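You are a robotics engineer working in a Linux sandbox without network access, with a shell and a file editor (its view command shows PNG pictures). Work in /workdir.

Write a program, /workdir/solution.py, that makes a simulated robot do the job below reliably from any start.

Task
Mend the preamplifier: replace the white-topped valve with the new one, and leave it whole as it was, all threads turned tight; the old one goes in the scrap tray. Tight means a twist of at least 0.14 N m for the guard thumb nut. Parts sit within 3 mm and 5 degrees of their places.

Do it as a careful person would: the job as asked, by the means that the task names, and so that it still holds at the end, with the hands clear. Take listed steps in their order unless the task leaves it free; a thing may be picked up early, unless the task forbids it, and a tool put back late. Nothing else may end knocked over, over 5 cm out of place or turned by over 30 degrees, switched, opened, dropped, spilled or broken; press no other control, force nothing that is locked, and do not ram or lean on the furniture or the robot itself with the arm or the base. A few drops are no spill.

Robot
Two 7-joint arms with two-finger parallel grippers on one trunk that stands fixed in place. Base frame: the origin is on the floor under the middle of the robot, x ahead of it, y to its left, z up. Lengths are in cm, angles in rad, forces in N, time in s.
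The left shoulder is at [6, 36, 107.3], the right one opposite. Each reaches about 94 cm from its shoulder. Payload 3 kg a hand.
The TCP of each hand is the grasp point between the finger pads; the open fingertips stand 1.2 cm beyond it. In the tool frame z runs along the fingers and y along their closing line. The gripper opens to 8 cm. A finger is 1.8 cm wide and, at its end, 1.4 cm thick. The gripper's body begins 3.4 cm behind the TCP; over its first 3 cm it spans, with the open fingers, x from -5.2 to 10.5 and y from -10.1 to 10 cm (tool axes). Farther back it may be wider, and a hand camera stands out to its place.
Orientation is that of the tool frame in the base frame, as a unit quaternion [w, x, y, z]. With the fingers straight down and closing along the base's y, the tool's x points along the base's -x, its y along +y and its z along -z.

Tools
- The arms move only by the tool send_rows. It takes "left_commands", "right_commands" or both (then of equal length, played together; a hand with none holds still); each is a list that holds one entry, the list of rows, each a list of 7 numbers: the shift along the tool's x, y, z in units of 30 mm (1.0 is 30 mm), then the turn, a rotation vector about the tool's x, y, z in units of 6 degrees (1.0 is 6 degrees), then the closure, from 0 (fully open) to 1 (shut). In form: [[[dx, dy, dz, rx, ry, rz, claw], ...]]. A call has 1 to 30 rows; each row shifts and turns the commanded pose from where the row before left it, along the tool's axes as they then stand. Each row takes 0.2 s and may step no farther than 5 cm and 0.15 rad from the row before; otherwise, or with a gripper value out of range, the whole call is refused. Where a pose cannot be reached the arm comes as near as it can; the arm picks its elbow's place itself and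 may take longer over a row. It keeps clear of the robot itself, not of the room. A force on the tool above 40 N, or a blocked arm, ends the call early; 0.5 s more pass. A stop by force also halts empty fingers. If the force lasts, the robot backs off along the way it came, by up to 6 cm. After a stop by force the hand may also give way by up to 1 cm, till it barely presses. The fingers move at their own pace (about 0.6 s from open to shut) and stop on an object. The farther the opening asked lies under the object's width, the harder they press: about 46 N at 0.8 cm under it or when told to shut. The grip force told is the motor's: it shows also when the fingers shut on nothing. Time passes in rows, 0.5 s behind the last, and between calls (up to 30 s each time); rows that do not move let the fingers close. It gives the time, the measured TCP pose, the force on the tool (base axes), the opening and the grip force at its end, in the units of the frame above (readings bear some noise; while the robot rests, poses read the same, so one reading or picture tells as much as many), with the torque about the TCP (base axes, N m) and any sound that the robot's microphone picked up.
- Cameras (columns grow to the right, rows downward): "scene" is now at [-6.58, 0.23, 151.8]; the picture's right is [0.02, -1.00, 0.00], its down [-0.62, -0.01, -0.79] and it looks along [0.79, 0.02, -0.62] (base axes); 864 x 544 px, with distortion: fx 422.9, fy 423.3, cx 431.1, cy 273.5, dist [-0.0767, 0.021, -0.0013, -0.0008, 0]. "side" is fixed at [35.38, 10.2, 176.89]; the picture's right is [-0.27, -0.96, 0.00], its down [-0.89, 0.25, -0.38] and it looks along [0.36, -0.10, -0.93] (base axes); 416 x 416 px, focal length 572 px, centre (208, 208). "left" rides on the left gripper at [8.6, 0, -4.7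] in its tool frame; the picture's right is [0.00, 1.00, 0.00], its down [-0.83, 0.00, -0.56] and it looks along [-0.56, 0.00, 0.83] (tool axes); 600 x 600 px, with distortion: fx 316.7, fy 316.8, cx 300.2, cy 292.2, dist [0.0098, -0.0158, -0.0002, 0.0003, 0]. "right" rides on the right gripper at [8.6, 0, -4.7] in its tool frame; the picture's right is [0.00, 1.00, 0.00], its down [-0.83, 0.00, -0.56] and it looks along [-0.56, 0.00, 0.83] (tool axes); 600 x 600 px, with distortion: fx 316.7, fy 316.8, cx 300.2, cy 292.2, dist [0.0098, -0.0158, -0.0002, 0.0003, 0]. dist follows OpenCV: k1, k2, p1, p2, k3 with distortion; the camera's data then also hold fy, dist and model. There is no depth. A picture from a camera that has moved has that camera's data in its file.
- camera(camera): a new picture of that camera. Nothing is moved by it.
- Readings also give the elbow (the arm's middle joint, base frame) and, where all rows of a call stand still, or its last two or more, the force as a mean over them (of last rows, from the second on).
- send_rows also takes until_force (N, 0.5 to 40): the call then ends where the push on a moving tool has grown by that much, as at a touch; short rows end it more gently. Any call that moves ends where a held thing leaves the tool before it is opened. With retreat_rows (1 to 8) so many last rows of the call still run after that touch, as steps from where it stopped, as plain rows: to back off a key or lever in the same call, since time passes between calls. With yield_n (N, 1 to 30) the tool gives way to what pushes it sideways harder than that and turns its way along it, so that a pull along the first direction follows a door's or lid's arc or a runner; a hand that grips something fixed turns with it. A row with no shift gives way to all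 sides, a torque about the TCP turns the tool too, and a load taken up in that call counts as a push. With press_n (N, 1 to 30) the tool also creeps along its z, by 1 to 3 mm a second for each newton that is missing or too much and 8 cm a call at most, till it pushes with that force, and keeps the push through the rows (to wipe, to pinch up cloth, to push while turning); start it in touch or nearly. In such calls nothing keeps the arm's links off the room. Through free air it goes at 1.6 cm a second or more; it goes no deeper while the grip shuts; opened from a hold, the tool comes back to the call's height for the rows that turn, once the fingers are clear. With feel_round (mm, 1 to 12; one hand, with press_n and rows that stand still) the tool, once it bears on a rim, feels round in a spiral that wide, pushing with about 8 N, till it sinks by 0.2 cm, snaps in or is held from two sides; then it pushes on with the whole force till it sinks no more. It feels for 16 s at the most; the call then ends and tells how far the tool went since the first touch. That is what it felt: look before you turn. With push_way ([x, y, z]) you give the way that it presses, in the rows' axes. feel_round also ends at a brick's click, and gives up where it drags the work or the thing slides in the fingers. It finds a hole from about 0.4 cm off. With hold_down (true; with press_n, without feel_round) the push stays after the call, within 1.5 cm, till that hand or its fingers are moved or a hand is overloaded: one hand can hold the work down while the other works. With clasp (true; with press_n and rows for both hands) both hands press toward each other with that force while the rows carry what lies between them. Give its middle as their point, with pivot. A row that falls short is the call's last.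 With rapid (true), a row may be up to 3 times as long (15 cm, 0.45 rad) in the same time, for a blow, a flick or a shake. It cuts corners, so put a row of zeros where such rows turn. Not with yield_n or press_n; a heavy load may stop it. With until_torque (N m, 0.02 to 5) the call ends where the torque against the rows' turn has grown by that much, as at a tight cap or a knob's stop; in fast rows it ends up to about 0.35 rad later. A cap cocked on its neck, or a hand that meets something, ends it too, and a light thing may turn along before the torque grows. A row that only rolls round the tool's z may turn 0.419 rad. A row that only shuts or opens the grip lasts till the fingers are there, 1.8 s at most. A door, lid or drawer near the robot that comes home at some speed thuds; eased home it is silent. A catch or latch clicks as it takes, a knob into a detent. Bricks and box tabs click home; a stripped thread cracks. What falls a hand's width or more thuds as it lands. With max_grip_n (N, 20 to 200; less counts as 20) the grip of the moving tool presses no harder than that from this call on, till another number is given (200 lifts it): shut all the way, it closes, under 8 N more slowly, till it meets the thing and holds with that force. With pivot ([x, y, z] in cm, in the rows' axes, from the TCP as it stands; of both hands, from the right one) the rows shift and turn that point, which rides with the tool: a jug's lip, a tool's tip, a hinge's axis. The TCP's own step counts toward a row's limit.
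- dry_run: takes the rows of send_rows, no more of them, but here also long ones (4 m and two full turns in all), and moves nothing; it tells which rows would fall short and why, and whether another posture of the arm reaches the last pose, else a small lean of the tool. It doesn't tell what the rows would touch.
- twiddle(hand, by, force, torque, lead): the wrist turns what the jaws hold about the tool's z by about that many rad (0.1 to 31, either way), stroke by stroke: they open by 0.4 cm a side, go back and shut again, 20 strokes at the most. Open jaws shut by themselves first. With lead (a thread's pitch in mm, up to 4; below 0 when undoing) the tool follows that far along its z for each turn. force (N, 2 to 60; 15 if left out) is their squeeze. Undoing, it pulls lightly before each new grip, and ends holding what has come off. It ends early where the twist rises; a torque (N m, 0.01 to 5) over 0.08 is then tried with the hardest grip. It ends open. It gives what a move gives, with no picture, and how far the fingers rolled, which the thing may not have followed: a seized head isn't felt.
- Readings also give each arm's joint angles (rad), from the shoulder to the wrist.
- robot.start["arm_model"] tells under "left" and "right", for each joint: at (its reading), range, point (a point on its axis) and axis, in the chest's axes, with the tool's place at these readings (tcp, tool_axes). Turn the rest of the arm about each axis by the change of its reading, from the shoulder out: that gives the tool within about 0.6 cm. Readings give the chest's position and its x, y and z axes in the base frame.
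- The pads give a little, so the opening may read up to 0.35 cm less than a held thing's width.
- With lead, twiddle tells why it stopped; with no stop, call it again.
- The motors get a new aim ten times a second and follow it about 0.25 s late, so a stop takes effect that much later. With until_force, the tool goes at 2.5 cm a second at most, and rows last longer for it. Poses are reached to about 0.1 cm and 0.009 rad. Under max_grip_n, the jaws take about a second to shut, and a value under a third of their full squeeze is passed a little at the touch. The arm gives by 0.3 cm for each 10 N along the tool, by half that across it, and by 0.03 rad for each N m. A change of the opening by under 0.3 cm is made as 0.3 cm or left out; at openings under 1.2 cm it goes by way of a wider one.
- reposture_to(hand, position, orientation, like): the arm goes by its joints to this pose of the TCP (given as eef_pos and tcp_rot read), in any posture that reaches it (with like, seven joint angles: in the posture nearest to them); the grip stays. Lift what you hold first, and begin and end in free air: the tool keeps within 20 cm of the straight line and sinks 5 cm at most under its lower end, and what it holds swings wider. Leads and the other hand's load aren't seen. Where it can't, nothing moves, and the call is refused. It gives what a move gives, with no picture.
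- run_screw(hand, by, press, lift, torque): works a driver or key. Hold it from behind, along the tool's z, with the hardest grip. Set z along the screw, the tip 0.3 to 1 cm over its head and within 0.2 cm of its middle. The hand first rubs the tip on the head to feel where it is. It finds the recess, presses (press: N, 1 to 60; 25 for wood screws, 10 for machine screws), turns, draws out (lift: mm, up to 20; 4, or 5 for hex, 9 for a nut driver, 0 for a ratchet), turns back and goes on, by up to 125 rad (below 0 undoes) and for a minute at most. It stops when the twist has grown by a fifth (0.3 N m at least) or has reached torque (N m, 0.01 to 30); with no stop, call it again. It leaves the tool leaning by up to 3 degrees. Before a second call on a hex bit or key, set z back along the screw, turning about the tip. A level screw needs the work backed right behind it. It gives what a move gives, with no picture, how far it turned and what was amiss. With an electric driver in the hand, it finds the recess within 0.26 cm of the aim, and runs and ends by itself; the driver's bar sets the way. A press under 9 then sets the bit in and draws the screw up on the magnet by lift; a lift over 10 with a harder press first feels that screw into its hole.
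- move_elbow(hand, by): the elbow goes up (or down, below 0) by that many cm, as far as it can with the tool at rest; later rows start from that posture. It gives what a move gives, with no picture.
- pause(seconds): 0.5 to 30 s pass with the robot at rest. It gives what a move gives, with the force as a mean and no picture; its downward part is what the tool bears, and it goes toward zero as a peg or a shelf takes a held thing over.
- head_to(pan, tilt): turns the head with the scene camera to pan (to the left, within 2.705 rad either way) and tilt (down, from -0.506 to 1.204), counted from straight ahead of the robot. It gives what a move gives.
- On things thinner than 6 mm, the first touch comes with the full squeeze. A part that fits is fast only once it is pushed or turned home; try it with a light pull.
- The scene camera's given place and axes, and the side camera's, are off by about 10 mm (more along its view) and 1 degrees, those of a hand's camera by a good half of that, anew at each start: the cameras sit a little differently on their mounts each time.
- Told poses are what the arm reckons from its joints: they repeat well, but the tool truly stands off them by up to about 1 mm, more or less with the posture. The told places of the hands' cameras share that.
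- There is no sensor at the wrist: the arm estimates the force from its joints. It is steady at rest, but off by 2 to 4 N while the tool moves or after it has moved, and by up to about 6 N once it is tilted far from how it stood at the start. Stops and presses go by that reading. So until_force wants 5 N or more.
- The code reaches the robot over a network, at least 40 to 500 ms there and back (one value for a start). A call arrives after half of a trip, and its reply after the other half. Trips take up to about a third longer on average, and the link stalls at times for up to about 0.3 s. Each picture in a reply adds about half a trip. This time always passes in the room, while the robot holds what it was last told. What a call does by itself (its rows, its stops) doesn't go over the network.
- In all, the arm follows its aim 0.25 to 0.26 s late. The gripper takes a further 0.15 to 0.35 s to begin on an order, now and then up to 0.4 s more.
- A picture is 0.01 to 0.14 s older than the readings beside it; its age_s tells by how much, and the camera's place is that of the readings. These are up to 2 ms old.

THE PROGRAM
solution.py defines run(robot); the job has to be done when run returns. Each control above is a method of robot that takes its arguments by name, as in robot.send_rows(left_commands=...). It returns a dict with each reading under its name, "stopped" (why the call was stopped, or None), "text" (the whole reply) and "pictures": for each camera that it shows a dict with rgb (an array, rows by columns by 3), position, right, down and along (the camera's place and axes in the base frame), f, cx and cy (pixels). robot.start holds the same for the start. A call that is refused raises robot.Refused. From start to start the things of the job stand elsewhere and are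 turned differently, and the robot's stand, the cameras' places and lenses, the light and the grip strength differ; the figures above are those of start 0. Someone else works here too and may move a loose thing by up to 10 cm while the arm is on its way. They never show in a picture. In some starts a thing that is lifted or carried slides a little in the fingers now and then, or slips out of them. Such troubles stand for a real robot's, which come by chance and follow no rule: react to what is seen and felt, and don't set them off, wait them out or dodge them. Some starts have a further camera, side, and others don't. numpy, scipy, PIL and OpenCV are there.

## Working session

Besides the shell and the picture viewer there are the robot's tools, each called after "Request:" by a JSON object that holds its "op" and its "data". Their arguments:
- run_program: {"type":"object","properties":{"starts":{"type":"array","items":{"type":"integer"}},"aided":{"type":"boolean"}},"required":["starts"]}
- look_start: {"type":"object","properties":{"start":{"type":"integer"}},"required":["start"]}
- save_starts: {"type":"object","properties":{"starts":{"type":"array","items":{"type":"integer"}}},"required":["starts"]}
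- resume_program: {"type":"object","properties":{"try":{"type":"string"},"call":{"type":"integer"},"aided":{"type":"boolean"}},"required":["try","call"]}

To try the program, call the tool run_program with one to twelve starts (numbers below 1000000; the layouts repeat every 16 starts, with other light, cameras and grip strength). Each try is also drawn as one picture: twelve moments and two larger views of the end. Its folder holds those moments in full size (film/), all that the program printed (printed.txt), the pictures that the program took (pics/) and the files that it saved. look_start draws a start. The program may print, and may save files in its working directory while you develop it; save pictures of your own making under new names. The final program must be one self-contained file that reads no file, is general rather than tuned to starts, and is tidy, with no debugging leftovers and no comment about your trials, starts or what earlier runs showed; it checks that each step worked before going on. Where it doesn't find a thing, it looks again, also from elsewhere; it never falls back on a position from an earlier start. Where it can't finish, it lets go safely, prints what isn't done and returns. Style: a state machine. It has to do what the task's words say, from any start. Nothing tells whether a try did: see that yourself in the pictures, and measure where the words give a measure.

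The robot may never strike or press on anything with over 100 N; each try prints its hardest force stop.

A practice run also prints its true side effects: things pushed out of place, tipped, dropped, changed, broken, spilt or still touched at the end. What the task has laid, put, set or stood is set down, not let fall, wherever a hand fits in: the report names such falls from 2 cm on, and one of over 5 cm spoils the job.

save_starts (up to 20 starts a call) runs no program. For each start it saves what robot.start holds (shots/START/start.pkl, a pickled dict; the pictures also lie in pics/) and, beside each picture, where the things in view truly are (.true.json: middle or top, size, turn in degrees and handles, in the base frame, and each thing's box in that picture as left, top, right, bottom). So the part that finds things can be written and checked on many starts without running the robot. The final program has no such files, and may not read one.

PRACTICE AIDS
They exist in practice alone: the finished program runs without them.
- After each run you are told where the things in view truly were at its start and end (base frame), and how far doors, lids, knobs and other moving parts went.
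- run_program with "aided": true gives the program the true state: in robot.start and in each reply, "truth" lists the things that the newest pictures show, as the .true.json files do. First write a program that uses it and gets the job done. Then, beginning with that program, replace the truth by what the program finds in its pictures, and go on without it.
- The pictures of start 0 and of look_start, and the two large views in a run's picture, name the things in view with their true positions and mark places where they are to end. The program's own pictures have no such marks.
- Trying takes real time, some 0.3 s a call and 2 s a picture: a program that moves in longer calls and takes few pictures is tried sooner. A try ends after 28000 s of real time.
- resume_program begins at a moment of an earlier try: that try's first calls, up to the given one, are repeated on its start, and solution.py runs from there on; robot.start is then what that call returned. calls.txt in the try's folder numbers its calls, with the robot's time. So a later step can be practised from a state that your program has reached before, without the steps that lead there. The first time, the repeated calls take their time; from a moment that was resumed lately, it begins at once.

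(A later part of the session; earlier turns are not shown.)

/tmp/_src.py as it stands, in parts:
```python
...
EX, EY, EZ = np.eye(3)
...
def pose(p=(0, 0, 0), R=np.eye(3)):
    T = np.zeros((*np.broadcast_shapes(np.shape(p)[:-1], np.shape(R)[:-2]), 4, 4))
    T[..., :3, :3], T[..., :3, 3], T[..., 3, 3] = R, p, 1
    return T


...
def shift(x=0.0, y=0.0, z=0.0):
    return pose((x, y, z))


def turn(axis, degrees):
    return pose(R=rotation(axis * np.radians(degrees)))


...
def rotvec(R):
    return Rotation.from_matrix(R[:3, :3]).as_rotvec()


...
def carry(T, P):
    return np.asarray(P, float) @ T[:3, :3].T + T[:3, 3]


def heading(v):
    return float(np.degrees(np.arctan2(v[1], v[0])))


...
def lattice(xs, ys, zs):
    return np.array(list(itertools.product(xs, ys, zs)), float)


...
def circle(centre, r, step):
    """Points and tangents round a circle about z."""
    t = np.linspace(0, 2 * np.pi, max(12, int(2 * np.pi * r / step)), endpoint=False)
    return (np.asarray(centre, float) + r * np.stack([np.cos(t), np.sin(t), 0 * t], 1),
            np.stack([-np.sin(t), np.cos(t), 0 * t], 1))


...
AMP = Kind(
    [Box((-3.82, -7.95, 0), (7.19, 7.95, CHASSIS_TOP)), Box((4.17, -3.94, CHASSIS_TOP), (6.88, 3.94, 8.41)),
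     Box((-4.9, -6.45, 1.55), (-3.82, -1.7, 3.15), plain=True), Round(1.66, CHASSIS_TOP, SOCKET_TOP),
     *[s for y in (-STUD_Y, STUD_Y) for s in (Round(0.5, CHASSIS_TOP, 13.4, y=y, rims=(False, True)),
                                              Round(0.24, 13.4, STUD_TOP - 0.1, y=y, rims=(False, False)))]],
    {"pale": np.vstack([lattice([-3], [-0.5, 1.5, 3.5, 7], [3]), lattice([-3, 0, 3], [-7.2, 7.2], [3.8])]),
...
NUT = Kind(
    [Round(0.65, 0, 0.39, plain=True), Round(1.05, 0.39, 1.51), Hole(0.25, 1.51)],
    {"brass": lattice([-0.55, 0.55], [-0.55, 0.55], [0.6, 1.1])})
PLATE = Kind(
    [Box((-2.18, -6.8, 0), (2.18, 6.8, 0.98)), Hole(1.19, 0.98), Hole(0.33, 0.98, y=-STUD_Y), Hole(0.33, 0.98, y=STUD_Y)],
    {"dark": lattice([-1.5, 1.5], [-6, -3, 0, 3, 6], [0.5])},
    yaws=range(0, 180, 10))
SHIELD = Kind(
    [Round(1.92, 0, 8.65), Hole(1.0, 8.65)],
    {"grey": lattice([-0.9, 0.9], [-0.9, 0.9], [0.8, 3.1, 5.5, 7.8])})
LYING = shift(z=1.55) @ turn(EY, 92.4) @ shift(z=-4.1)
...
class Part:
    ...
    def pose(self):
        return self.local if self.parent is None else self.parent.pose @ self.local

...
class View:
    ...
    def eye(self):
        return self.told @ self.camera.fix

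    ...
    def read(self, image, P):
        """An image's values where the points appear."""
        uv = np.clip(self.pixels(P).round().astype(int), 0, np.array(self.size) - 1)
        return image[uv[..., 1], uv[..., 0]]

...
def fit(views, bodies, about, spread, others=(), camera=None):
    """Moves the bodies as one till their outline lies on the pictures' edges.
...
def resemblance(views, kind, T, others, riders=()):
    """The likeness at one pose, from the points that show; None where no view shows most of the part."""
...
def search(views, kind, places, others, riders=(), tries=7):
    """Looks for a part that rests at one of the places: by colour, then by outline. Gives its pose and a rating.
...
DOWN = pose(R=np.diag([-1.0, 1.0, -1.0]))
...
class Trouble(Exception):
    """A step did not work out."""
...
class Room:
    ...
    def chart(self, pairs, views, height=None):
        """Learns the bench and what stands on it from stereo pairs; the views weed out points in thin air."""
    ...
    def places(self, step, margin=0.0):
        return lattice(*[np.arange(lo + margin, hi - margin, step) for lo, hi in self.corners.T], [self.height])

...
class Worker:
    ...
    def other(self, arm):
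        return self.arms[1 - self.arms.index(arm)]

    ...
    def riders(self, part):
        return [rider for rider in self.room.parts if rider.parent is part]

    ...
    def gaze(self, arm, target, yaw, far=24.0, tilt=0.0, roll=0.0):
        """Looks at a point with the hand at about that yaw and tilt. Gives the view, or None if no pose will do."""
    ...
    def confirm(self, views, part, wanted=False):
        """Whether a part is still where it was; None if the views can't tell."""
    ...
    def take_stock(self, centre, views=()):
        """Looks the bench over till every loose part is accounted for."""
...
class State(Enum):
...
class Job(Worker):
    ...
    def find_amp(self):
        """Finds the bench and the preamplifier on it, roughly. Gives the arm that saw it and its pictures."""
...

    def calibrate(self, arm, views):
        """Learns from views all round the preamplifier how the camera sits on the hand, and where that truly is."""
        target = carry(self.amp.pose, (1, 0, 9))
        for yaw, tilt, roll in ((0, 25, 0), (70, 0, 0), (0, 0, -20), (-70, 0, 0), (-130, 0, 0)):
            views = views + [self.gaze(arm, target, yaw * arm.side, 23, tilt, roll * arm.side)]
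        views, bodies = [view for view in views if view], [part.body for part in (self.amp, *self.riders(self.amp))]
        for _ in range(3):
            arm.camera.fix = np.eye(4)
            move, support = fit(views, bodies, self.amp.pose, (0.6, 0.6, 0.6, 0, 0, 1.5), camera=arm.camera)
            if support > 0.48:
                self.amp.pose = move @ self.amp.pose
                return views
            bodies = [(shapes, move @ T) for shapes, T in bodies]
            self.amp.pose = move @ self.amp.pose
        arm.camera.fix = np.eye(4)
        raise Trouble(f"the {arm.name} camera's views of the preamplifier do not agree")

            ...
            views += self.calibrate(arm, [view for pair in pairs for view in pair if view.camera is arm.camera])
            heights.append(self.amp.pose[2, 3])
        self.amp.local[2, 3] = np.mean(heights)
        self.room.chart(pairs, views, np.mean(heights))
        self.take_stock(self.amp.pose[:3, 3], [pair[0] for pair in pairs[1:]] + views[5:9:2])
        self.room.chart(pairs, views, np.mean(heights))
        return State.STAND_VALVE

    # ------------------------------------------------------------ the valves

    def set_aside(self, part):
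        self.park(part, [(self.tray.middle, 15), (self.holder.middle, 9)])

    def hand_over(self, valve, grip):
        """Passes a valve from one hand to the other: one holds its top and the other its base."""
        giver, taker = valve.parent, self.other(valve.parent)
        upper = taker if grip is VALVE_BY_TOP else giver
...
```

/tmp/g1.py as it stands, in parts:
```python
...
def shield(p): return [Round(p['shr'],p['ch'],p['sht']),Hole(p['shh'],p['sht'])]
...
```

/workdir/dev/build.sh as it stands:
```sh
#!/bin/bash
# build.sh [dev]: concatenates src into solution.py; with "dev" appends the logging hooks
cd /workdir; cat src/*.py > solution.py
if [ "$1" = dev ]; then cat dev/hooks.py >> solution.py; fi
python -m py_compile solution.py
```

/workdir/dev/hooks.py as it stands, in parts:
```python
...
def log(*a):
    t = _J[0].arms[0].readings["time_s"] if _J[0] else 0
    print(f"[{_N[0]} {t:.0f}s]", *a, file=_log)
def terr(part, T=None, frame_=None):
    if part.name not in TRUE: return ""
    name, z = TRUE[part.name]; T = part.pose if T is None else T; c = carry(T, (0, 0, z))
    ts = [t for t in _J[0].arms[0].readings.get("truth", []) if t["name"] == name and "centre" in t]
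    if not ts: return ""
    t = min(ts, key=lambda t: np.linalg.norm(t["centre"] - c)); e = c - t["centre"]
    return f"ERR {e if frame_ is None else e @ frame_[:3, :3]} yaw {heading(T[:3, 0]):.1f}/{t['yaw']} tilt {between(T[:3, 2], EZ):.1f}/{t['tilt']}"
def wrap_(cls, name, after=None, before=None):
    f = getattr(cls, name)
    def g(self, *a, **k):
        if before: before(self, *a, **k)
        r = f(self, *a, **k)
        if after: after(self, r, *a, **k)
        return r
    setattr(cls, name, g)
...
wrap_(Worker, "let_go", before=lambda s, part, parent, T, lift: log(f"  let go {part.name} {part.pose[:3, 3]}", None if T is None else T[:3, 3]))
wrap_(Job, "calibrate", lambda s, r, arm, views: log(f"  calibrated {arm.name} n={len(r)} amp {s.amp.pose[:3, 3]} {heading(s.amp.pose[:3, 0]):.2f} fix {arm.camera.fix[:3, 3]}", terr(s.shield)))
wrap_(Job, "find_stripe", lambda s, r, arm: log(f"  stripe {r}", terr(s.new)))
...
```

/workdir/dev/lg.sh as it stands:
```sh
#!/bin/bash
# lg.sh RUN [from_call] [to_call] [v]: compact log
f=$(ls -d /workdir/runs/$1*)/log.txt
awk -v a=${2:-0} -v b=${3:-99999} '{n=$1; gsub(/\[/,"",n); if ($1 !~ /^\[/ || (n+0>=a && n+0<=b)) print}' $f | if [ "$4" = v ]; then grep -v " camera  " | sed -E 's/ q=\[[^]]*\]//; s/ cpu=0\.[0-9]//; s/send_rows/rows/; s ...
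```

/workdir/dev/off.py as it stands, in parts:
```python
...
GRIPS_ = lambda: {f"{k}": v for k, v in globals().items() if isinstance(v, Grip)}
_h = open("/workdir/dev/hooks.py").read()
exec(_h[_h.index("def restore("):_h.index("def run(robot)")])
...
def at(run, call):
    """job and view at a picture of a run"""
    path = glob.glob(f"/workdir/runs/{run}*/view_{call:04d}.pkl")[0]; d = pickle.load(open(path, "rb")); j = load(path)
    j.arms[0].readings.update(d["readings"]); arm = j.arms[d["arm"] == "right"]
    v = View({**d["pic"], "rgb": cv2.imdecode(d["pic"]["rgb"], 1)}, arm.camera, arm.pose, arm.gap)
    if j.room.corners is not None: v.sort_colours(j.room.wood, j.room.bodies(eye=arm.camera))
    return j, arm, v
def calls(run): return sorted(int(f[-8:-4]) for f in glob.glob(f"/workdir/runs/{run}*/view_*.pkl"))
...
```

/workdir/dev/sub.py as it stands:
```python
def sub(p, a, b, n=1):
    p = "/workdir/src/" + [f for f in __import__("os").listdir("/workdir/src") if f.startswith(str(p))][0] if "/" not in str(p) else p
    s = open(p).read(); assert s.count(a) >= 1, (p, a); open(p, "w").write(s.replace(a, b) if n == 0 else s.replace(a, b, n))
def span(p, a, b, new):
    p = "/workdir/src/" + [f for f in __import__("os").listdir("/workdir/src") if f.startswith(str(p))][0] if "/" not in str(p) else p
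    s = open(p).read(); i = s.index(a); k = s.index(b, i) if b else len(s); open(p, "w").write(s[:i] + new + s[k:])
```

View /tmp/a.png

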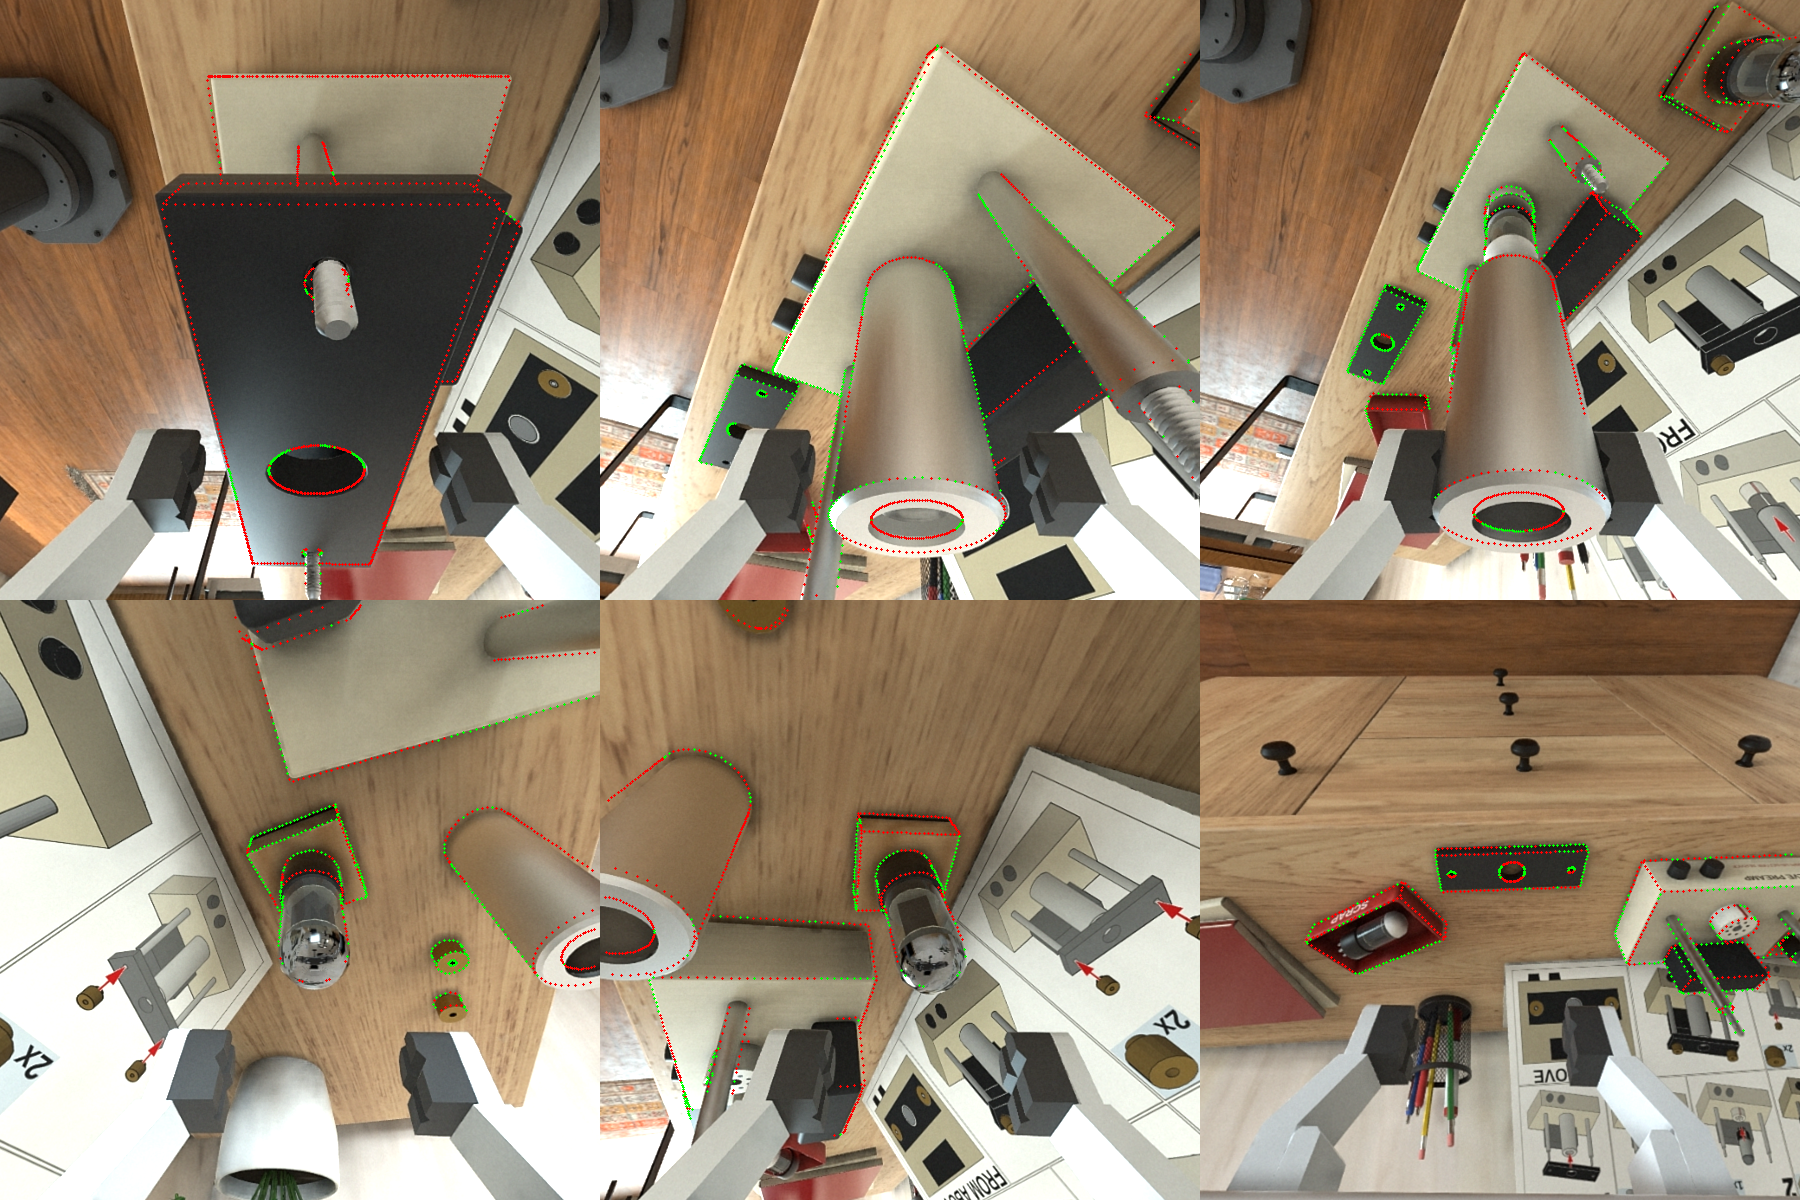

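```bash
cd /workdir; dev/lg.sh 022 0 34 | cut -c1-150; dev/lg.sh 025 98 106 v| cut -c1-150; cat > /tmp/t.py <<'E'
exec(open("/workdir/dev/off.py").read())
cam = None; vs = []
for run, cs in (("024", (58, 61, 78, 80, 98)), ("025", (98, 101))):
    for c in cs:
        j, arm, v = at(run, c); cam = cam or arm.camera; v.camera = cam; vs.append(v)
print(cam.fix[:3, 3], np.degrees(rotvec(cam.fix)))
A = shift(76.1, 15.0, 80)
f0 = cam.fix.copy()
for sel in ([0,1,2,3,4,5,6], [0,2,4], [1,3,6]):
  for zs in (0, 0.6):
    cam.fix = f0.copy()
    bodies = [(AMP.shapes, A), (PLATE.shapes, A @ shift(z=13.42)), (SHIELD.shapes, A @ shift(z=4.45))]
    move, sup = fit([vs[k] for k in sel], bodies, A, (0.3, 0.3, zs, 0, 0, 1), [(NUT.shapes, A @ shift(0, y, 14.4)) for y in (-5.6, 5.6)], camera=cam)
    print(sel, zs, sup, (move @ A)[:3, 3], heading((move @ A)[:3, 0]), cam.fix[:3, 3], np.degrees(rotvec(cam.fix)))
E
OMP_NUM_THREADS=1 python /tmp/t.py
```

```text
[0 0s] STATE SURVEY
[5 6s] seek preamplifier True [75.06 15.75 81. ] 
[19 28s] calibrated left n=9 amp [76.18 15.06 80.1 ] 0.13 fix [-0.46 -0.19 1.18] ERR [0.08 0.06 0.08] yaw 0.1/-90.0 tilt 0.0/0
[34 53s] calibrated right n=7 amp [76.24 15.02 79.9 ] -0.18 fix [ 0.41 -0.32 -0.7 ] ERR [ 0.14 0.02 -0.12] yaw -0.2/-90.0 tilt 0.0/0
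[34 53s] measure preamplifier sup=0.62 d=[-0.02 -0.01 0. ] at [76.22 15.01 80. ] 0.07 
[34 53s] seek scrap tray True [ 80.31 -19.96 80. ] ERR [ 0.11 0.04 -0. ] yaw 118.6/-61.0 tilt 0.0/0
[34 53s] seek holder True [84.11 28.8 80. ] ERR [ 0.11 0.1 -0. ] yaw 7.1/-83.0 tilt 0.0/0
[34 53s] seek new valve True [78.1 42.92 81.72] ERR [0.13 0.05 0.05] yaw 32.1/-75.0 tilt 92.4/93
[34 53s] STATE STAND_VALVE
[34 53s] choose new valve ('left', array([-0.2 , 0. , 5.94]), array([ 0.98, 0. , -0.21]))
[98 554s] measure preamplifier sup=0.37 d=[-0.11 -0.08 0. ] at [76.08 15.04 80. ] 0.06 
[98 554s] measure guard plate sup=0.52 d=[-0. -0.17 0. ] at [76.08 14.87 93.42] 0.04 ERR [ 0.08 -0.13 0.01] yaw 0.0/-90.0 tilt 0.0/0
[99 555s] l rows 2 p=[76.1 14.91 98.69] yaw=-90.2 lean=0.2 F=[1.6 1.3 0. ] gap=6.14
[100 558s] l rows 9 {'until_force': 6.0} p=[76.13 14.93 94.79] yaw=-90.2 lean=0.2 F=[-0.1 -0.1 -0.4] gap=6.14
[101 558s] measure guard plate sup=0.37 d=[-0.08 -0.15 0. ] at [76. 14.72 93.42] -0.12 ERR [ 0. -0.28 0.01] yaw -0.1/-90.0 tilt 0.0/0
[102 559s] l rows 2 p=[75.98 14.71 94.83] yaw=-89.8 lean=0.0 F=[ 0.7 1.3 -0.4] gap=6.14
[103 561s] l rows 1 p=[76.01 14.73 94.8 ] yaw=-89.8 lean=0.1 F=[ 0.5 0.8 -1. ] gap=4.32
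[104 563s] l rows 10 p=[76.01 14.73 97.19] yaw=-89.8 lean=0.2 F=[ 0.3 -0.4 -3.8] gap=4.32
[105 565s] l rows 3 p=[75.97 14.75 98.84] yaw=-89.8 lean=0.3 F=[ 0. 0.8 -2.3] gap=4.32
[106 565s] hold guard plate sup=0.64 move=[ 0.33 -0. -0.15] 0.3 belief ERR [-0.26 0.07 -0.05] yaw 0.2/-90.0 tilt 0.2/1 fit ERR [ 0.08 0.07 -0.2 ] yaw 
[-0.46 -0.19  1.18] [-0.31 -0.24 -0.47]
[0, 1, 2, 3, 4, 5, 6] 0 0.6866616606712341 [76.15 15.04 80.  ] -0.35159357916537004 [-0.39 -0.31  1.34] [-0.56 -0.37 -0.14]
[0, 1, 2, 3, 4, 5, 6] 0.6 0.6746742129325867 [76.15 15.04 80.48] -0.3488642296343474 [-0.39 -0.04  0.95] [-0.57 -0.35 -0.16]
[0, 2, 4] 0 0.7280035018920898 [76.15 15.04 80.  ] -0.4672215927031894 [-0.38 -0.32  1.33] [-0.57 -0.41 -0.04]
[0, 2, 4] 0.6 0.7238982915878296 [76.15 15.04 80.17] -0.4575956758489309 [-0.38 -0.23  1.19] [-0.58 -0.4  -0.05]
[1, 3, 6] 0 0.5931203365325928 [76.17 15.08 80.  ] -0.5856067658444314 [-0.27 -0.34  1.28] [-0.65 -0.76 -0.16]
[1, 3, 6] 0.6 0.6597829461097717 [76.15 15.04 80.  ] -0.21539063922375326 [-0.39 -0.3   1.35] [-0.54 -0.27 -0.14]
```

```bash
cd /workdir; cat > /tmp/e.py <<'E'
exec(open("dev/sub.py").read())
sub(15, '''    {"grey": lattice([-0.9, 0.9], [-0.9, 0.9], [0.8, 3.1, 5.5, 7.8])})''', '''    {"grey": circle((0, 0, 8.65), 1.4, 0.7)[0]})''')
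span(60, "    def calibrate(", "    # ------------------------------------------------------------ the valves", '''    def calibrate(self, views, spread):
        """Learns from views all round the preamplifier how their camera sits on the hand, and where that truly is."""
        camera = views[0].camera
        for _ in range(3):
            bodies = [part.body for part in (self.amp, *self.riders(self.amp))]
            move, support = fit(views, bodies, self.amp.pose, (0.6, 0.6, spread, 0, 0, 1.5), camera=camera)
            self.amp.pose = move @ self.amp.pose
            if support > 0.48:
                return
            camera.fix = np.eye(4)
        raise Trouble("the views of the preamplifier do not agree")

    def survey(self):
        for part in self.room.parts:
            part.lost = part.parent is None
        first, pair = self.find_amp()
        pairs, rounds, heights = [pair], [], []
        for arm in (first, self.other(first)):
            pairs.append(self.pair(arm, pose(self.amp.pose[:3, 3] + (-9, 27 * arm.side, 29)) @ turn(EY, -10) @ DOWN))
            views = [view for pair in pairs for view in pair if view.camera is arm.camera]
            for yaw, tilt, roll, far in ((0, 25, 0, 23), (70, 0, 0, 18), (0, 0, -20, 23), (-70, 0, 0, 18), (-130, 0, 0, 23)):
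                views.append(self.gaze(arm, carry(self.amp.pose, (1, 0, 9)), yaw * arm.side, far, tilt, roll * arm.side))
            rounds.append([view for view in views if view])
            self.calibrate(rounds[-1], 0.6)
            heights.append(self.amp.pose[2, 3])
        self.amp.local[2, 3] = np.mean(heights)
        for views in rounds[::-1]:
            self.calibrate(views, 0)
        views = rounds[0] + rounds[1]
        self.room.chart(pairs, views, np.mean(heights))
        self.take_stock(self.amp.pose[:3, 3], [pair[0] for pair in pairs[1:]] + views[5:9:2])
        self.room.chart(pairs, views, np.mean(heights))
        return State.STAND_VALVE

''')
sub("dev/hooks.py", '''wrap_(Job, "calibrate", lambda s, r, arm, views: log(f"  calibrated {arm.name} n={len(r)} amp {s.amp.pose[:3, 3]} {heading(s.amp.pose[:3, 0]):.2f} fix {arm.camera.fix[:3, 3]}", terr(s.shield)))''',
'''wrap_(Job, "calibrate", lambda s, r, views, sp: log(f"  calibrated n={len(views)} amp {s.amp.pose[:3, 3]} {heading(s.amp.pose[:3, 0]):.2f} fix {views[0].camera.fix[:3, 3]} {np.degrees(rotvec(views[0].camera.fix))}", terr(s.shield)))''')
E
python /tmp/e.py; dev/build.sh dev; cat > /tmp/t.py <<'E'
exec(open("/workdir/dev/off.py").read())
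for c in (162,165,170,175,179,183,185,188):
    if c not in calls("025"): continue
    j, arm, v = at("025", c)
    j.shield.lost = False
    o = j.room.bodies([j.shield], arm.camera)
    print(c, resemblance([v], SHIELD, j.shield.pose, o), j.confirm([v], j.shield))
    T, r = search([v], SHIELD, j.room.places(0.5), o); print("   ", None if T is None else T[:3, 3], r)
E
OMP_NUM_THREADS=1 python /tmp/t.py; echo /workdir/runs/025_start3/state_0155.pkl > dev/resume.txt
```

```text
162 None None
    [85.2  49.46 80.  ] 0.13669487833976746
165 None None
    [110.21 -28.46  80.  ] 0.22102360152880318
170 None None
    [ 92.55 -12.56  80.  ] 0.3511091470718384
175 0.9365951120853424 True
    [88.76 59.59 80.  ] 0.10668789908088683
179 0.9913123428821564 True
    [74.48 30.31 80.  ] 0.7617884708745174
185 None None
    [78.18 -1.93 80.  ] 0.3054054081439972
188 0.9564100742340088 True
    [77.08 54.56 80.  ] 0.09492899477481842
```

Request:
{"op": "resume_program", "data": {"try": "025_start3", "call": 155, "aided": true}}

```text
start 3: the program ran to its end; ended at 1171 s after 277 calls; force stops 0; side effects: amp guard is still touched; picture: runs/026_start3/film.png
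truly, at the start (base frame, cm): guard plate middle [76.1, 15.0, 93.9], turned -90.0 degrees; valve middle [74.5, 40.7, 81.5], turned -75.0 degrees; valve shield middle [76.1, 15.0, 88.8], turned -90.0 degrees; guard thumb nut middle [76.1, 20.6, 95.1], turned -90.0 degrees; guard thumb nut middle [76.1, 9.4, 95.1], turned -90.0 degrees; white-topped valve middle [76.1, 15.0, 88.7], turned -90.0 degrees; scrap tray top [80.2, -20.0, 80.4], turned -61.0 degrees; scrap tray middle [80.2, -20.0, 81.2], turned -61.0 degrees; pencil middle [97.3, -13.4, 88.9], turned -29.0 degrees
truly, at the end (base frame, cm): guard plate middle [76.4, 34.4, 82.0], turned -94.0 degrees; valve middle [76.1, 15.0, 88.7], turned -90.0 degrees; valve shield middle [76.1, 14.9, 88.9], turned -90.0 degrees; guard thumb nut middle [76.4, 38.1, 80.8], turned 167.0 degrees; guard thumb nut middle [76.4, 44.0, 80.7], turned 80.0 degrees; white-topped valve middle [79.8, -20.2, 81.9], turned -153.0 degrees; scrap tray top [80.2, -20.0, 80.4], turned -61.0 degrees; valve holder middle [83.9, 28.7, 81.0], turned -83.0 degrees; valve preamplifier middle [77.2, 15.0, 87.7], turned -90.0 degrees; fern middle [93.0, 53.0, 91.9], turned -90.0 degrees; preamplifier leaflet middle [98.2, 15.0, 93.3], turned -90.0 degrees; left sideboard door middle [69.9, 42.9, 42.5], turned to 0.0 degrees (shut 0.0, open 108.0); top sideboard drawer middle [82.2, -3.0, 63.0], slid to 0.0 (shut 0.0, open 30.8)
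truly, parts that move: left sideboard door turns from 0 (shut) to 108 (open) degrees: 0 at the start, 0 to 0 on the way, 0 at the end; top sideboard drawer slides from 0 (shut) to 308 (open) mm: 0 at the start, 0 to 0 on the way, 0 at the end
Trying to put the guard plate back: the guard plate does not go into its place
Trying to put the guard plate back: not to be found: the holder, the left nut, the right nut
Trying to put the guard plate back: not to be found: the holder, the left nut, the right nut
Trying to put the guard plate back: not to be found: the holder, the left nut, the right nut
Trying to put the guard plate back: not to be found: the holder, the left nut, the right nut
Trying to put the guard plate back: not to be found: the holder, the left nut, the right nut
Trying to put the guard plate back: not to be found: the holder, the left nut, the right nut
Trying to put the guard plate back: not to be found: the holder, the left nut, the right nut
Not done: put the guard plate back; tighten the thumb nuts; check the work
```

```bash
cd /workdir; dev/lg.sh 026 0 400 | grep -v "measure \(left\|right\) nut" | head -90 | cut -c1-190
```

```text
[155 657s] STATE FIT_VALVE
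[159 666s] measure holder sup=0.71 d=[-0.15 0.08 0. ] at [84.02 28.75 80. ] 7.87 ERR [ 0.12 0.05 -0. ] yaw 7.9/-83.0 tilt 0.0/0
[159 666s] measure new valve sup=0.56 d=[-0.06 0.02 0. ] at [83.95 28.77 80.6 ] -52.13 ERR [ 0.05 0.07 -0. ] yaw -52.1/119.0 tilt 0.0/0
[162 670s] measure holder sup=0.65 d=[0.05 0.01 0. ] at [84.06 28.76 80. ] 7.41 ERR [ 0.16 0.06 -0. ] yaw 7.4/-83.0 tilt 0.0/0
[162 670s] measure new valve sup=0.49 d=[-0.01 -0.01 0. ] at [83.99 28.77 80.6 ] -52.59 ERR [ 0.09 0.07 -0. ] yaw -52.6/119.0 tilt 0.0/0
[165 676s] measure holder sup=0.60 d=[ 0.02 -0.1 0. ] at [84.09 28.67 80. ] 7.46 ERR [ 0.19 -0.03 -0. ] yaw 7.5/-83.0 tilt 0.0/0
[165 676s] measure new valve sup=0.64 d=[-0.03 0.02 0. ] at [83.99 28.69 80.6 ] -52.54 ERR [ 0.09 -0.01 -0. ] yaw -52.5/119.0 tilt 0.0/0
[168 679s] measure holder sup=0.57 d=[-0.1 0.07 0. ] at [83.98 28.73 80. ] 7.51 ERR [ 0.08 0.03 -0. ] yaw 7.5/-83.0 tilt 0.0/0
[168 679s] measure new valve sup=0.53 d=[0.03 0. 0. ] at [83.92 28.76 80.6 ] -52.49 ERR [ 0.02 0.06 -0. ] yaw -52.5/119.0 tilt 0.0/0
[171 682s] measure holder sup=0.61 d=[ 0. -0.01 0. ] at [83.99 28.72 80. ] 7.38 ERR [ 0.09 0.02 -0. ] yaw 7.4/-83.0 tilt 0.0/0
[171 682s] measure new valve sup=0.58 d=[0.01 0.03 0. ] at [83.93 28.78 80.6 ] -152.95 ERR [ 0.03 0.08 -0. ] yaw -152.9/119.0 tilt 0.0/0
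[171 682s] stripe True ERR [ 0.03 0.08 -0. ] yaw -151.5/119.0 tilt 0.0/0
[171 682s] choose new valve ('left', array([0. , 0. , 6.1]), array([ 0., 0., -1.]))
[174 690s] measure holder sup=0.63 d=[ 0.05 -0.03 0. ] at [84.03 28.69 80. ] 6.94 ERR [ 0.13 -0.01 -0. ] yaw 6.9/-83.0 tilt 0.0/0
[174 690s] measure new valve sup=0.58 d=[-0.02 -0. 0. ] at [83.95 28.74 80.6 ] -151.93 ERR [ 0.05 0.04 -0. ] yaw -151.9/119.0 tilt 0.0/0
[176 693s] measure new valve sup=0.50 d=[ 0.07 -0. 0. ] at [84.02 28.74 80.6 ] -151.93 ERR [ 0.12 0.04 -0. ] yaw -151.9/119.0 tilt 0.0/0
[180 698s] hold new valve sup=0.51 move=[ 0.16 0. -0.19] -0.5 belief ERR [-0.15 0.03 0.03] yaw -151.9/119.0 tilt 0.0/0 fit ERR [-0. 0.03 -0.16] yaw -151.9/119.0 tilt 0.5/0
[183 712s] hold new valve sup=0.42 move=[-0.01 0. 0.03] 0.1 belief ERR [-0.12 0.02 0.03] yaw 0.6/-88.0 tilt 0.2/0 fit ERR [-0.12 0.02 0.06] yaw 0.6/-88.0 tilt 0.2/0
[183 712s] measure preamplifier sup=0.71 d=[-0.09 -0.02 0. ] at [76.18 15.03 80. ] 0.00 
[183 712s] measure holder sup=0.88 d=[-0.03 0.15 0. ] at [84.01 28.84 80. ] 7.66 ERR [ 0.11 0.14 -0. ] yaw 7.7/-83.0 tilt 0.0/0
[183 712s] measure shield sup=0.63 d=[-0.2 0.57 0. ] at [74.2 30.68 80. ] -0.10 ERR [-0.1 0.38 0.03] yaw -0.1/-89.0 tilt 0.0/0
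[183 712s] measure preamplifier sup=0.71 d=[0. 0. 0.] at [76.18 15.03 80. ] 0.00 
[185 715s] probe new valve off=[-0. 0.04 1.4 ] yaw=-0.24
[188 719s] probe new valve off=[-0.12 -0.05 1.28] yaw=1.57
[193 725s] probe new valve off=[-0.01 -0.07 1.39] yaw=-0.97
[196 729s] probe new valve off=[0.09 0.04 1.4 ] yaw=-1.84
[200 734s] probe new valve off=[-0.16 0.07 0.12] yaw=-0.86
[201 737s] NOTE heard: snap
[201 737s] let go new valve [76.09 15.05 84.59] [76.18 15.03 84.6 ]
[203 741s] STATE FIT_SHIELD
[203 741s] choose shield ('left', array([0., 0., 8.]), array([ 0., 0., -1.]))
[207 757s] measure holder sup=0.88 d=[ 0.13 -0.07 0. ] at [84.14 28.77 80. ] 7.46 ERR [ 0.24 0.07 -0. ] yaw 7.5/-83.0 tilt 0.0/0
[207 757s] measure shield sup=0.44 d=[ 0.17 -0.27 0. ] at [74.37 30.41 80. ] -0.10 ERR [0.07 0.11 0.03] yaw -0.1/-89.0 tilt 0.0/0
[210 761s] measure shield sup=0.30 d=[0.03 0.02 0. ] at [74.41 30.42 80. ] -0.10 ERR [0.11 0.12 0.03] yaw -0.1/-89.0 tilt 0.0/0
[214 767s] hold shield sup=0.50 move=[ 0.14 0. -0.22] -1.0 belief ERR [-0.13 0.01 0.07] yaw 0.1/-90.0 tilt 0.2/0 fit ERR [-0.05 0.01 -0.15] yaw 0.1/-90.0 tilt 0.8/0
[216 770s] hold shield sup=0.53 move=[ 0.17 -0. -0.19] -0.5 belief ERR [-0.2 -0.04 -0.01] yaw -0.3/-90.0 tilt 0.4/0 fit ERR [-0.06 -0.04 -0.2 ] yaw -0.3/-90.0 tilt 0.8/0
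[216 770s] measure preamplifier sup=0.72 d=[ 0. -0. 0.] at [76.18 15.03 80. ] -0.02 
[216 770s] measure preamplifier sup=0.69 d=[ 0. -0. 0.] at [76.18 15.03 80. ] -0.02 
[219 782s] probe shield off=[-0.03 0.02 0.09] yaw=0.28
[219 782s] let go shield [76.15 15.05 84.54] [76.18 15.03 84.45]
[221 785s] STATE FIT_PLATE
[221 785s] choose guard plate ('left', array([0. , 0. , 1.35]), array([ 0., 0., -1.]))
[224 793s] measure guard plate sup=0.54 d=[-0.01 -0.08 0. ] at [72.56 -5.75 80. ] -0.04 ERR [ 0.06 -0.15 -0.01] yaw -0.0/-90.0 tilt 0.0/0
[226 796s] measure guard plate sup=0.30 d=[-0.11 -0.25 0. ] at [72.45 -6. 80. ] 0.10 ERR [-0.05 -0.4 -0.01] yaw 0.1/-90.0 tilt 0.0/0
[231 803s] hold guard plate sup=0.66 move=[ 0.44 -0. -0.19] 0.2 belief ERR [-0.37 0.04 0.03] yaw 0.3/-90.0 tilt 0.2/0 fit ERR [ 0.08 0.04 -0.16] yaw 0.3/-90.0 tilt 0.3/0
[233 806s] hold guard plate sup=0.72 move=[ 0.39 0. -0.15] 0.2 belief ERR [-0.38 0.07 0.07] yaw 0.0/-90.0 tilt 0.2/0 fit ERR [ 0.02 0.07 -0.08] yaw 0.0/-90.0 tilt 0.1/0
[233 806s] measure preamplifier sup=0.55 d=[-0.03 0.12 0. ] at [76.15 15.15 80. ] -0.13 
[233 806s] measure preamplifier sup=0.55 d=[-0. 0. 0.] at [76.15 15.15 80. ] -0.13 
[236 810s] probe guard plate off=[ 0.02 -0.03 2.08] yaw=-0.52
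[239 814s] probe guard plate off=[-0.06 0.08 2.07] yaw=0.05
[242 818s] probe guard plate off=[ 0.03 -0.15 2.07] yaw=0.45
[245 822s] probe guard plate off=[0.06 0. 2.09] yaw=-0.20
[250 828s] probe guard plate off=[-0.08 -0.09 2.08] yaw=-0.20
[255 833s] probe guard plate off=[ 0.09 -0.01 2.09] yaw=0.77
[257 836s] probe guard plate off=[ 0.03 -0.02 2.07] yaw=0.77
[262 842s] probe guard plate off=[-0.08 0.03 2.08] yaw=-0.85
[266 846s] probe guard plate off=[-0.11 -0.09 2.07] yaw=0.61
[269 850s] probe guard plate off=[-0.19 -0.03 2.1 ] yaw=-0.28
[272 854s] probe guard plate off=[0.03 0.11 2.07] yaw=-0.28
[275 858s] probe guard plate off=[-0.14 0.04 2.07] yaw=0.29
[279 862s] probe guard plate off=[-0.06 0.21 2.08] yaw=0.77
[282 866s] probe guard plate off=[-0.04 -0.01 2.08] yaw=0.21
[285 870s] probe guard plate off=[0.14 0.01 2.06] yaw=-0.28
[288 874s] probe guard plate off=[-0.08 0.15 2.09] yaw=-0.85
[291 877s] probe guard plate off=[-0.04 -0.13 2.08] yaw=-0.28
[294 881s] probe guard plate off=[0.15 0.06 2.04] yaw=0.21
[298 886s] probe guard plate off=[-0.1 0.17 2.06] yaw=0.21
[301 889s] probe guard plate off=[ 0.17 -0.09 2.07] yaw=0.21
[305 894s] probe guard plate off=[-0.1 -0.15 2.08] yaw=-1.17
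[308 898s] probe guard plate off=[-0.01 0.14 2.08] yaw=0.21
[311 902s] probe guard plate off=[0.02 0.06 2.06] yaw=-1.01
[314 905s] probe guard plate off=[-0.02 -0.01 2.08] yaw=-1.01
[317 909s] probe guard plate off=[0.09 0.13 2.07] yaw=0.29
[318 910s] TROUBLE FIT_PLATE: the guard plate does not go into its place
[324 921s] measure preamplifier sup=0.57 d=[ 0.16 -0.29 0. ] at [76.31 14.86 80. ] -0.50 
[324 921s] measure holder sup=0.00 d=[0. 0. 0.] at [84.14 28.77 80. ] 7.46 
[324 921s] NOT CONFIRMED holder
[324 921s] NOT CONFIRMED left nut
[324 921s] NOT CONFIRMED right nut
[324 921s] seek holder False
[324 921s] seek holder False
[324 921s] seek left nut False
[324 921s] seek left nut False
[324 921s] seek right nut False
[324 921s] seek right nut False
[329 931s] measure preamplifier sup=0.51 d=[-0.07 0.11 0. ] at [76.24 14.97 80. ] -0.18 
[329 931s] measure scrap tray sup=0.69 d=[ 0.23 -0.18 0. ] at [ 80.37 -20.01 80. ] 118.29 ERR [ 0.17 -0.01 -0. ] yaw 118.3/-61.0 tilt 0.0/0
[329 931s] seek holder False
[329 931s] seek holder False
[329 931s] seek left nut False
```

```bash
cd /workdir; grep -n "bodies(\|known\|\.lost\|open_area\|\.gap" src/*.py | cut -c1-170; dev/lg.sh 021 | tail -30 | cut -c1-200
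```

```text
src/15_parts.py:77:        self.seat, self.lost = local, parent is None
src/15_parts.py:80:    def known(self):
src/15_parts.py:81:        return self.parent.known if isinstance(self.parent, Part) else not self.lost
src/15_parts.py:101:        self.parent, self.lost = parent, False
src/20_vision.py:23:        self.camera, self.hand, self.gap, self.tints = camera, hand, gap, None
src/20_vision.py:57:        return inside & ~hidden([(PALM + finger_shapes(self.gap, 0.15), self.hand), *bodies], self.eye[:3, 3], P)
src/20_vision.py:59:    def open_area(self, margin):
src/20_vision.py:62:        for s in PALM + finger_shapes(self.gap):
src/20_vision.py:78:    free = [cv2.warpPerspective(v.open_area(22), H, a.size, flags=cv2.INTER_NEAREST) for v, H in zip((a, b), warps)]
src/30_arm.py:97:        self.claw = 0.0 if self.gap > 7.8 else 1.0
src/30_arm.py:113:        return HAND + finger_shapes(self.gap), self.pose
src/30_arm.py:152:        return View(self.call("camera", camera=self.name)["pictures"][self.name], self.camera, self.pose, self.gap)
src/30_arm.py:208:        self.claw = 1.0 if self.reading("grip_force") > 5 else 1 - self.gap / 8.0
src/40_room.py:51:    def known(self):
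src/40_room.py:52:        return [part for part in self.parts if part.known]
src/40_room.py:57:    def bodies(self, but=(), eye=None):
src/40_room.py:59:        return [thing.body for thing in self.known() + [arm for arm in self.arms if arm.camera is not eye] if thing not in but]
src/40_room.py:78:        P = P[distance([part.body for part in self.known()], P) > 2.0]
src/40_room.py:80:            view.sort_colours(self.wood, [part.body for part in self.known()])
src/40_room.py:93:        skins = [carry(part.pose, part.kind.skin) for part in self.known() if part.parent is not arm and part not in spare]
src/40_room.py:94:        hands = [carry(other.pose, np.vstack([HAND_SKIN, skin(finger_shapes(other.gap), 1.0)]))
src/40_room.py:132:            free = np.minimum(self.clearance(arm, trials, arm.gap, load, spare), ROOMY + 0.3)
src/40_room.py:144:        ends = self.clearance(arm, np.array([start, goal]), arm.gap, load, spare)
src/40_room.py:161:                    rooms[k] = self.clearance(arm, poses, arm.gap, load, spare)
src/50_skills.py:87:        view.sort_colours(self.room.wood, self.room.bodies(eye=arm.camera))
src/50_skills.py:98:        rating = self.room.ease(arm, poses, arm.gap, 0, [self.other(arm)]) - costs
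src/50_skills.py:99:        clear = self.room.clearance(arm, np.array(poses), arm.gap, load and (load.kind.shapes, load.local), [self.other(arm)])
src/50_skills.py:111:                            self.room.bodies(group, views[0].camera))
src/50_skills.py:117:        alike = resemblance(views, part.kind, part.pose, self.room.bodies([part, *riders], views[0].camera),
src/50_skills.py:132:        T, rating = search(views, part.kind, places, self.room.bodies([part, *riders], views[0].camera),
src/50_skills.py:134:        part.lost = rating < 0.35
src/50_skills.py:135:        if not part.lost:
src/50_skills.py:137:        return not part.lost
src/50_skills.py:143:        for part in self.room.known():
src/50_skills.py:148:                if part.lost or np.linalg.norm(part.middle - before) > 1.0:
src/50_skills.py:159:                lost = [part.middle for part in loose if part.lost and part.local is not None]
src/50_skills.py:165:                if views and not part.lost and self.confirm(views, part) is False:
src/50_skills.py:166:                    part.lost = True
src/50_skills.py:168:                if views and part.lost and not (part.local is not None and self.seek(views, part, 18)):
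src/50_skills.py:170:            if not any(part.lost for part in loose):
src/50_skills.py:172:        raise Trouble(f"not to be found: the {', the '.join(part.name for part in loose if part.lost)}")
src/50_skills.py:179:        if arm.gap < self.grips[part].width - 0.7:
src/50_skills.py:181:            part.lost = True
src/50_skills.py:184:            move, support = fit([view], [part.body], arm.pose, (0.25, 0, 0.25, 0, 3, 0), self.room.bodies([part], arm.camera))
src/50_skills.py:235:        if abs(arm.gap - grip.width) > 0.45:
src/50_skills.py:236:            gap = arm.gap
src/50_skills.py:307:        under = under[view.shows(under, self.room.bodies(eye=arm.camera))]
src/60_job.py:79:                arm.jaws(arm.gap + 1.8)
src/60_job.py:81:        if state is not State.SURVEY and (not isinstance(trouble, Moved) or any(part.lost for part in self.room.parts)):
src/60_job.py:130:            part.lost = part.parent is None
src/60_job.py:168:        for arm, T, gap in ((giver, inv(valve.local) @ shift(z=-6), grip.opening), (giver, inv(valve.local), giver.gap),
src/60_job.py:277:            angle, square = stripe(view, valve.pose, self.room.bodies([valve], arm.camera))
[194 551s] measure preamplifier sup=0.58 d=[-0.11 0.04 0. ] at [71.08 9.9 79.98] 0.05 
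[194 551s] measure scrap tray sup=0.63 d=[-0.05 0.06 0. ] at [ 72.11 -22.91 79.98] 66.49 ERR [ 0.21 -0.31 -0.02] yaw 66.5/-113.0 tilt 0.0/0
[194 551s] seek holder False
[194 551s] seek holder False
[194 551s] seek left nut False
[194 551s] seek left nut False
[198 560s] measure preamplifier sup=0.54 d=[0.01 0. 0. ] at [71.09 9.9 79.98] -0.03 
[198 560s] measure scrap tray sup=0.66 d=[-0. -0.01 0. ] at [ 72.11 -22.92 79.98] 66.53 
[198 560s] seek holder False
[198 560s] seek holder False
[198 560s] seek left nut False
[198 560s] seek left nut False
[198 560s] TROUBLE UNDO_NUTS: not to be found: the holder, the left nut
[203 572s] measure preamplifier sup=0.50 d=[ 0.06 -0.06 0. ] at [71.15 9.84 79.98] 0.23 
[203 572s] seek holder False
[203 572s] seek holder False
[203 572s] seek left nut False
[203 572s] seek left nut False
[208 580s] measure preamplifier sup=0.59 d=[-0.05 0.04 0. ] at [71.1 9.88 79.98] 0.22 
[208 580s] measure scrap tray sup=0.64 d=[ 0.05 -0.02 0. ] at [ 72.16 -22.95 79.98] 66.44 ERR [ 0.26 -0.35 -0.02] yaw 66.4/-113.0 tilt 0.0/0
[208 580s] seek holder False
[208 580s] seek holder False
[208 580s] seek left nut False
[208 580s] seek left nut False
[212 589s] measure preamplifier sup=0.54 d=[0. 0. 0.] at [71.1 9.88 79.98] 0.22 
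[212 589s] measure scrap tray sup=0.69 d=[-0. -0.01 0. ] at [ 72.15 -22.95 79.98] 66.45 
[212 589s] seek holder False
[212 589s] seek holder False
[212 589s] seek left nut False
[212 589s] seek left nut False
```

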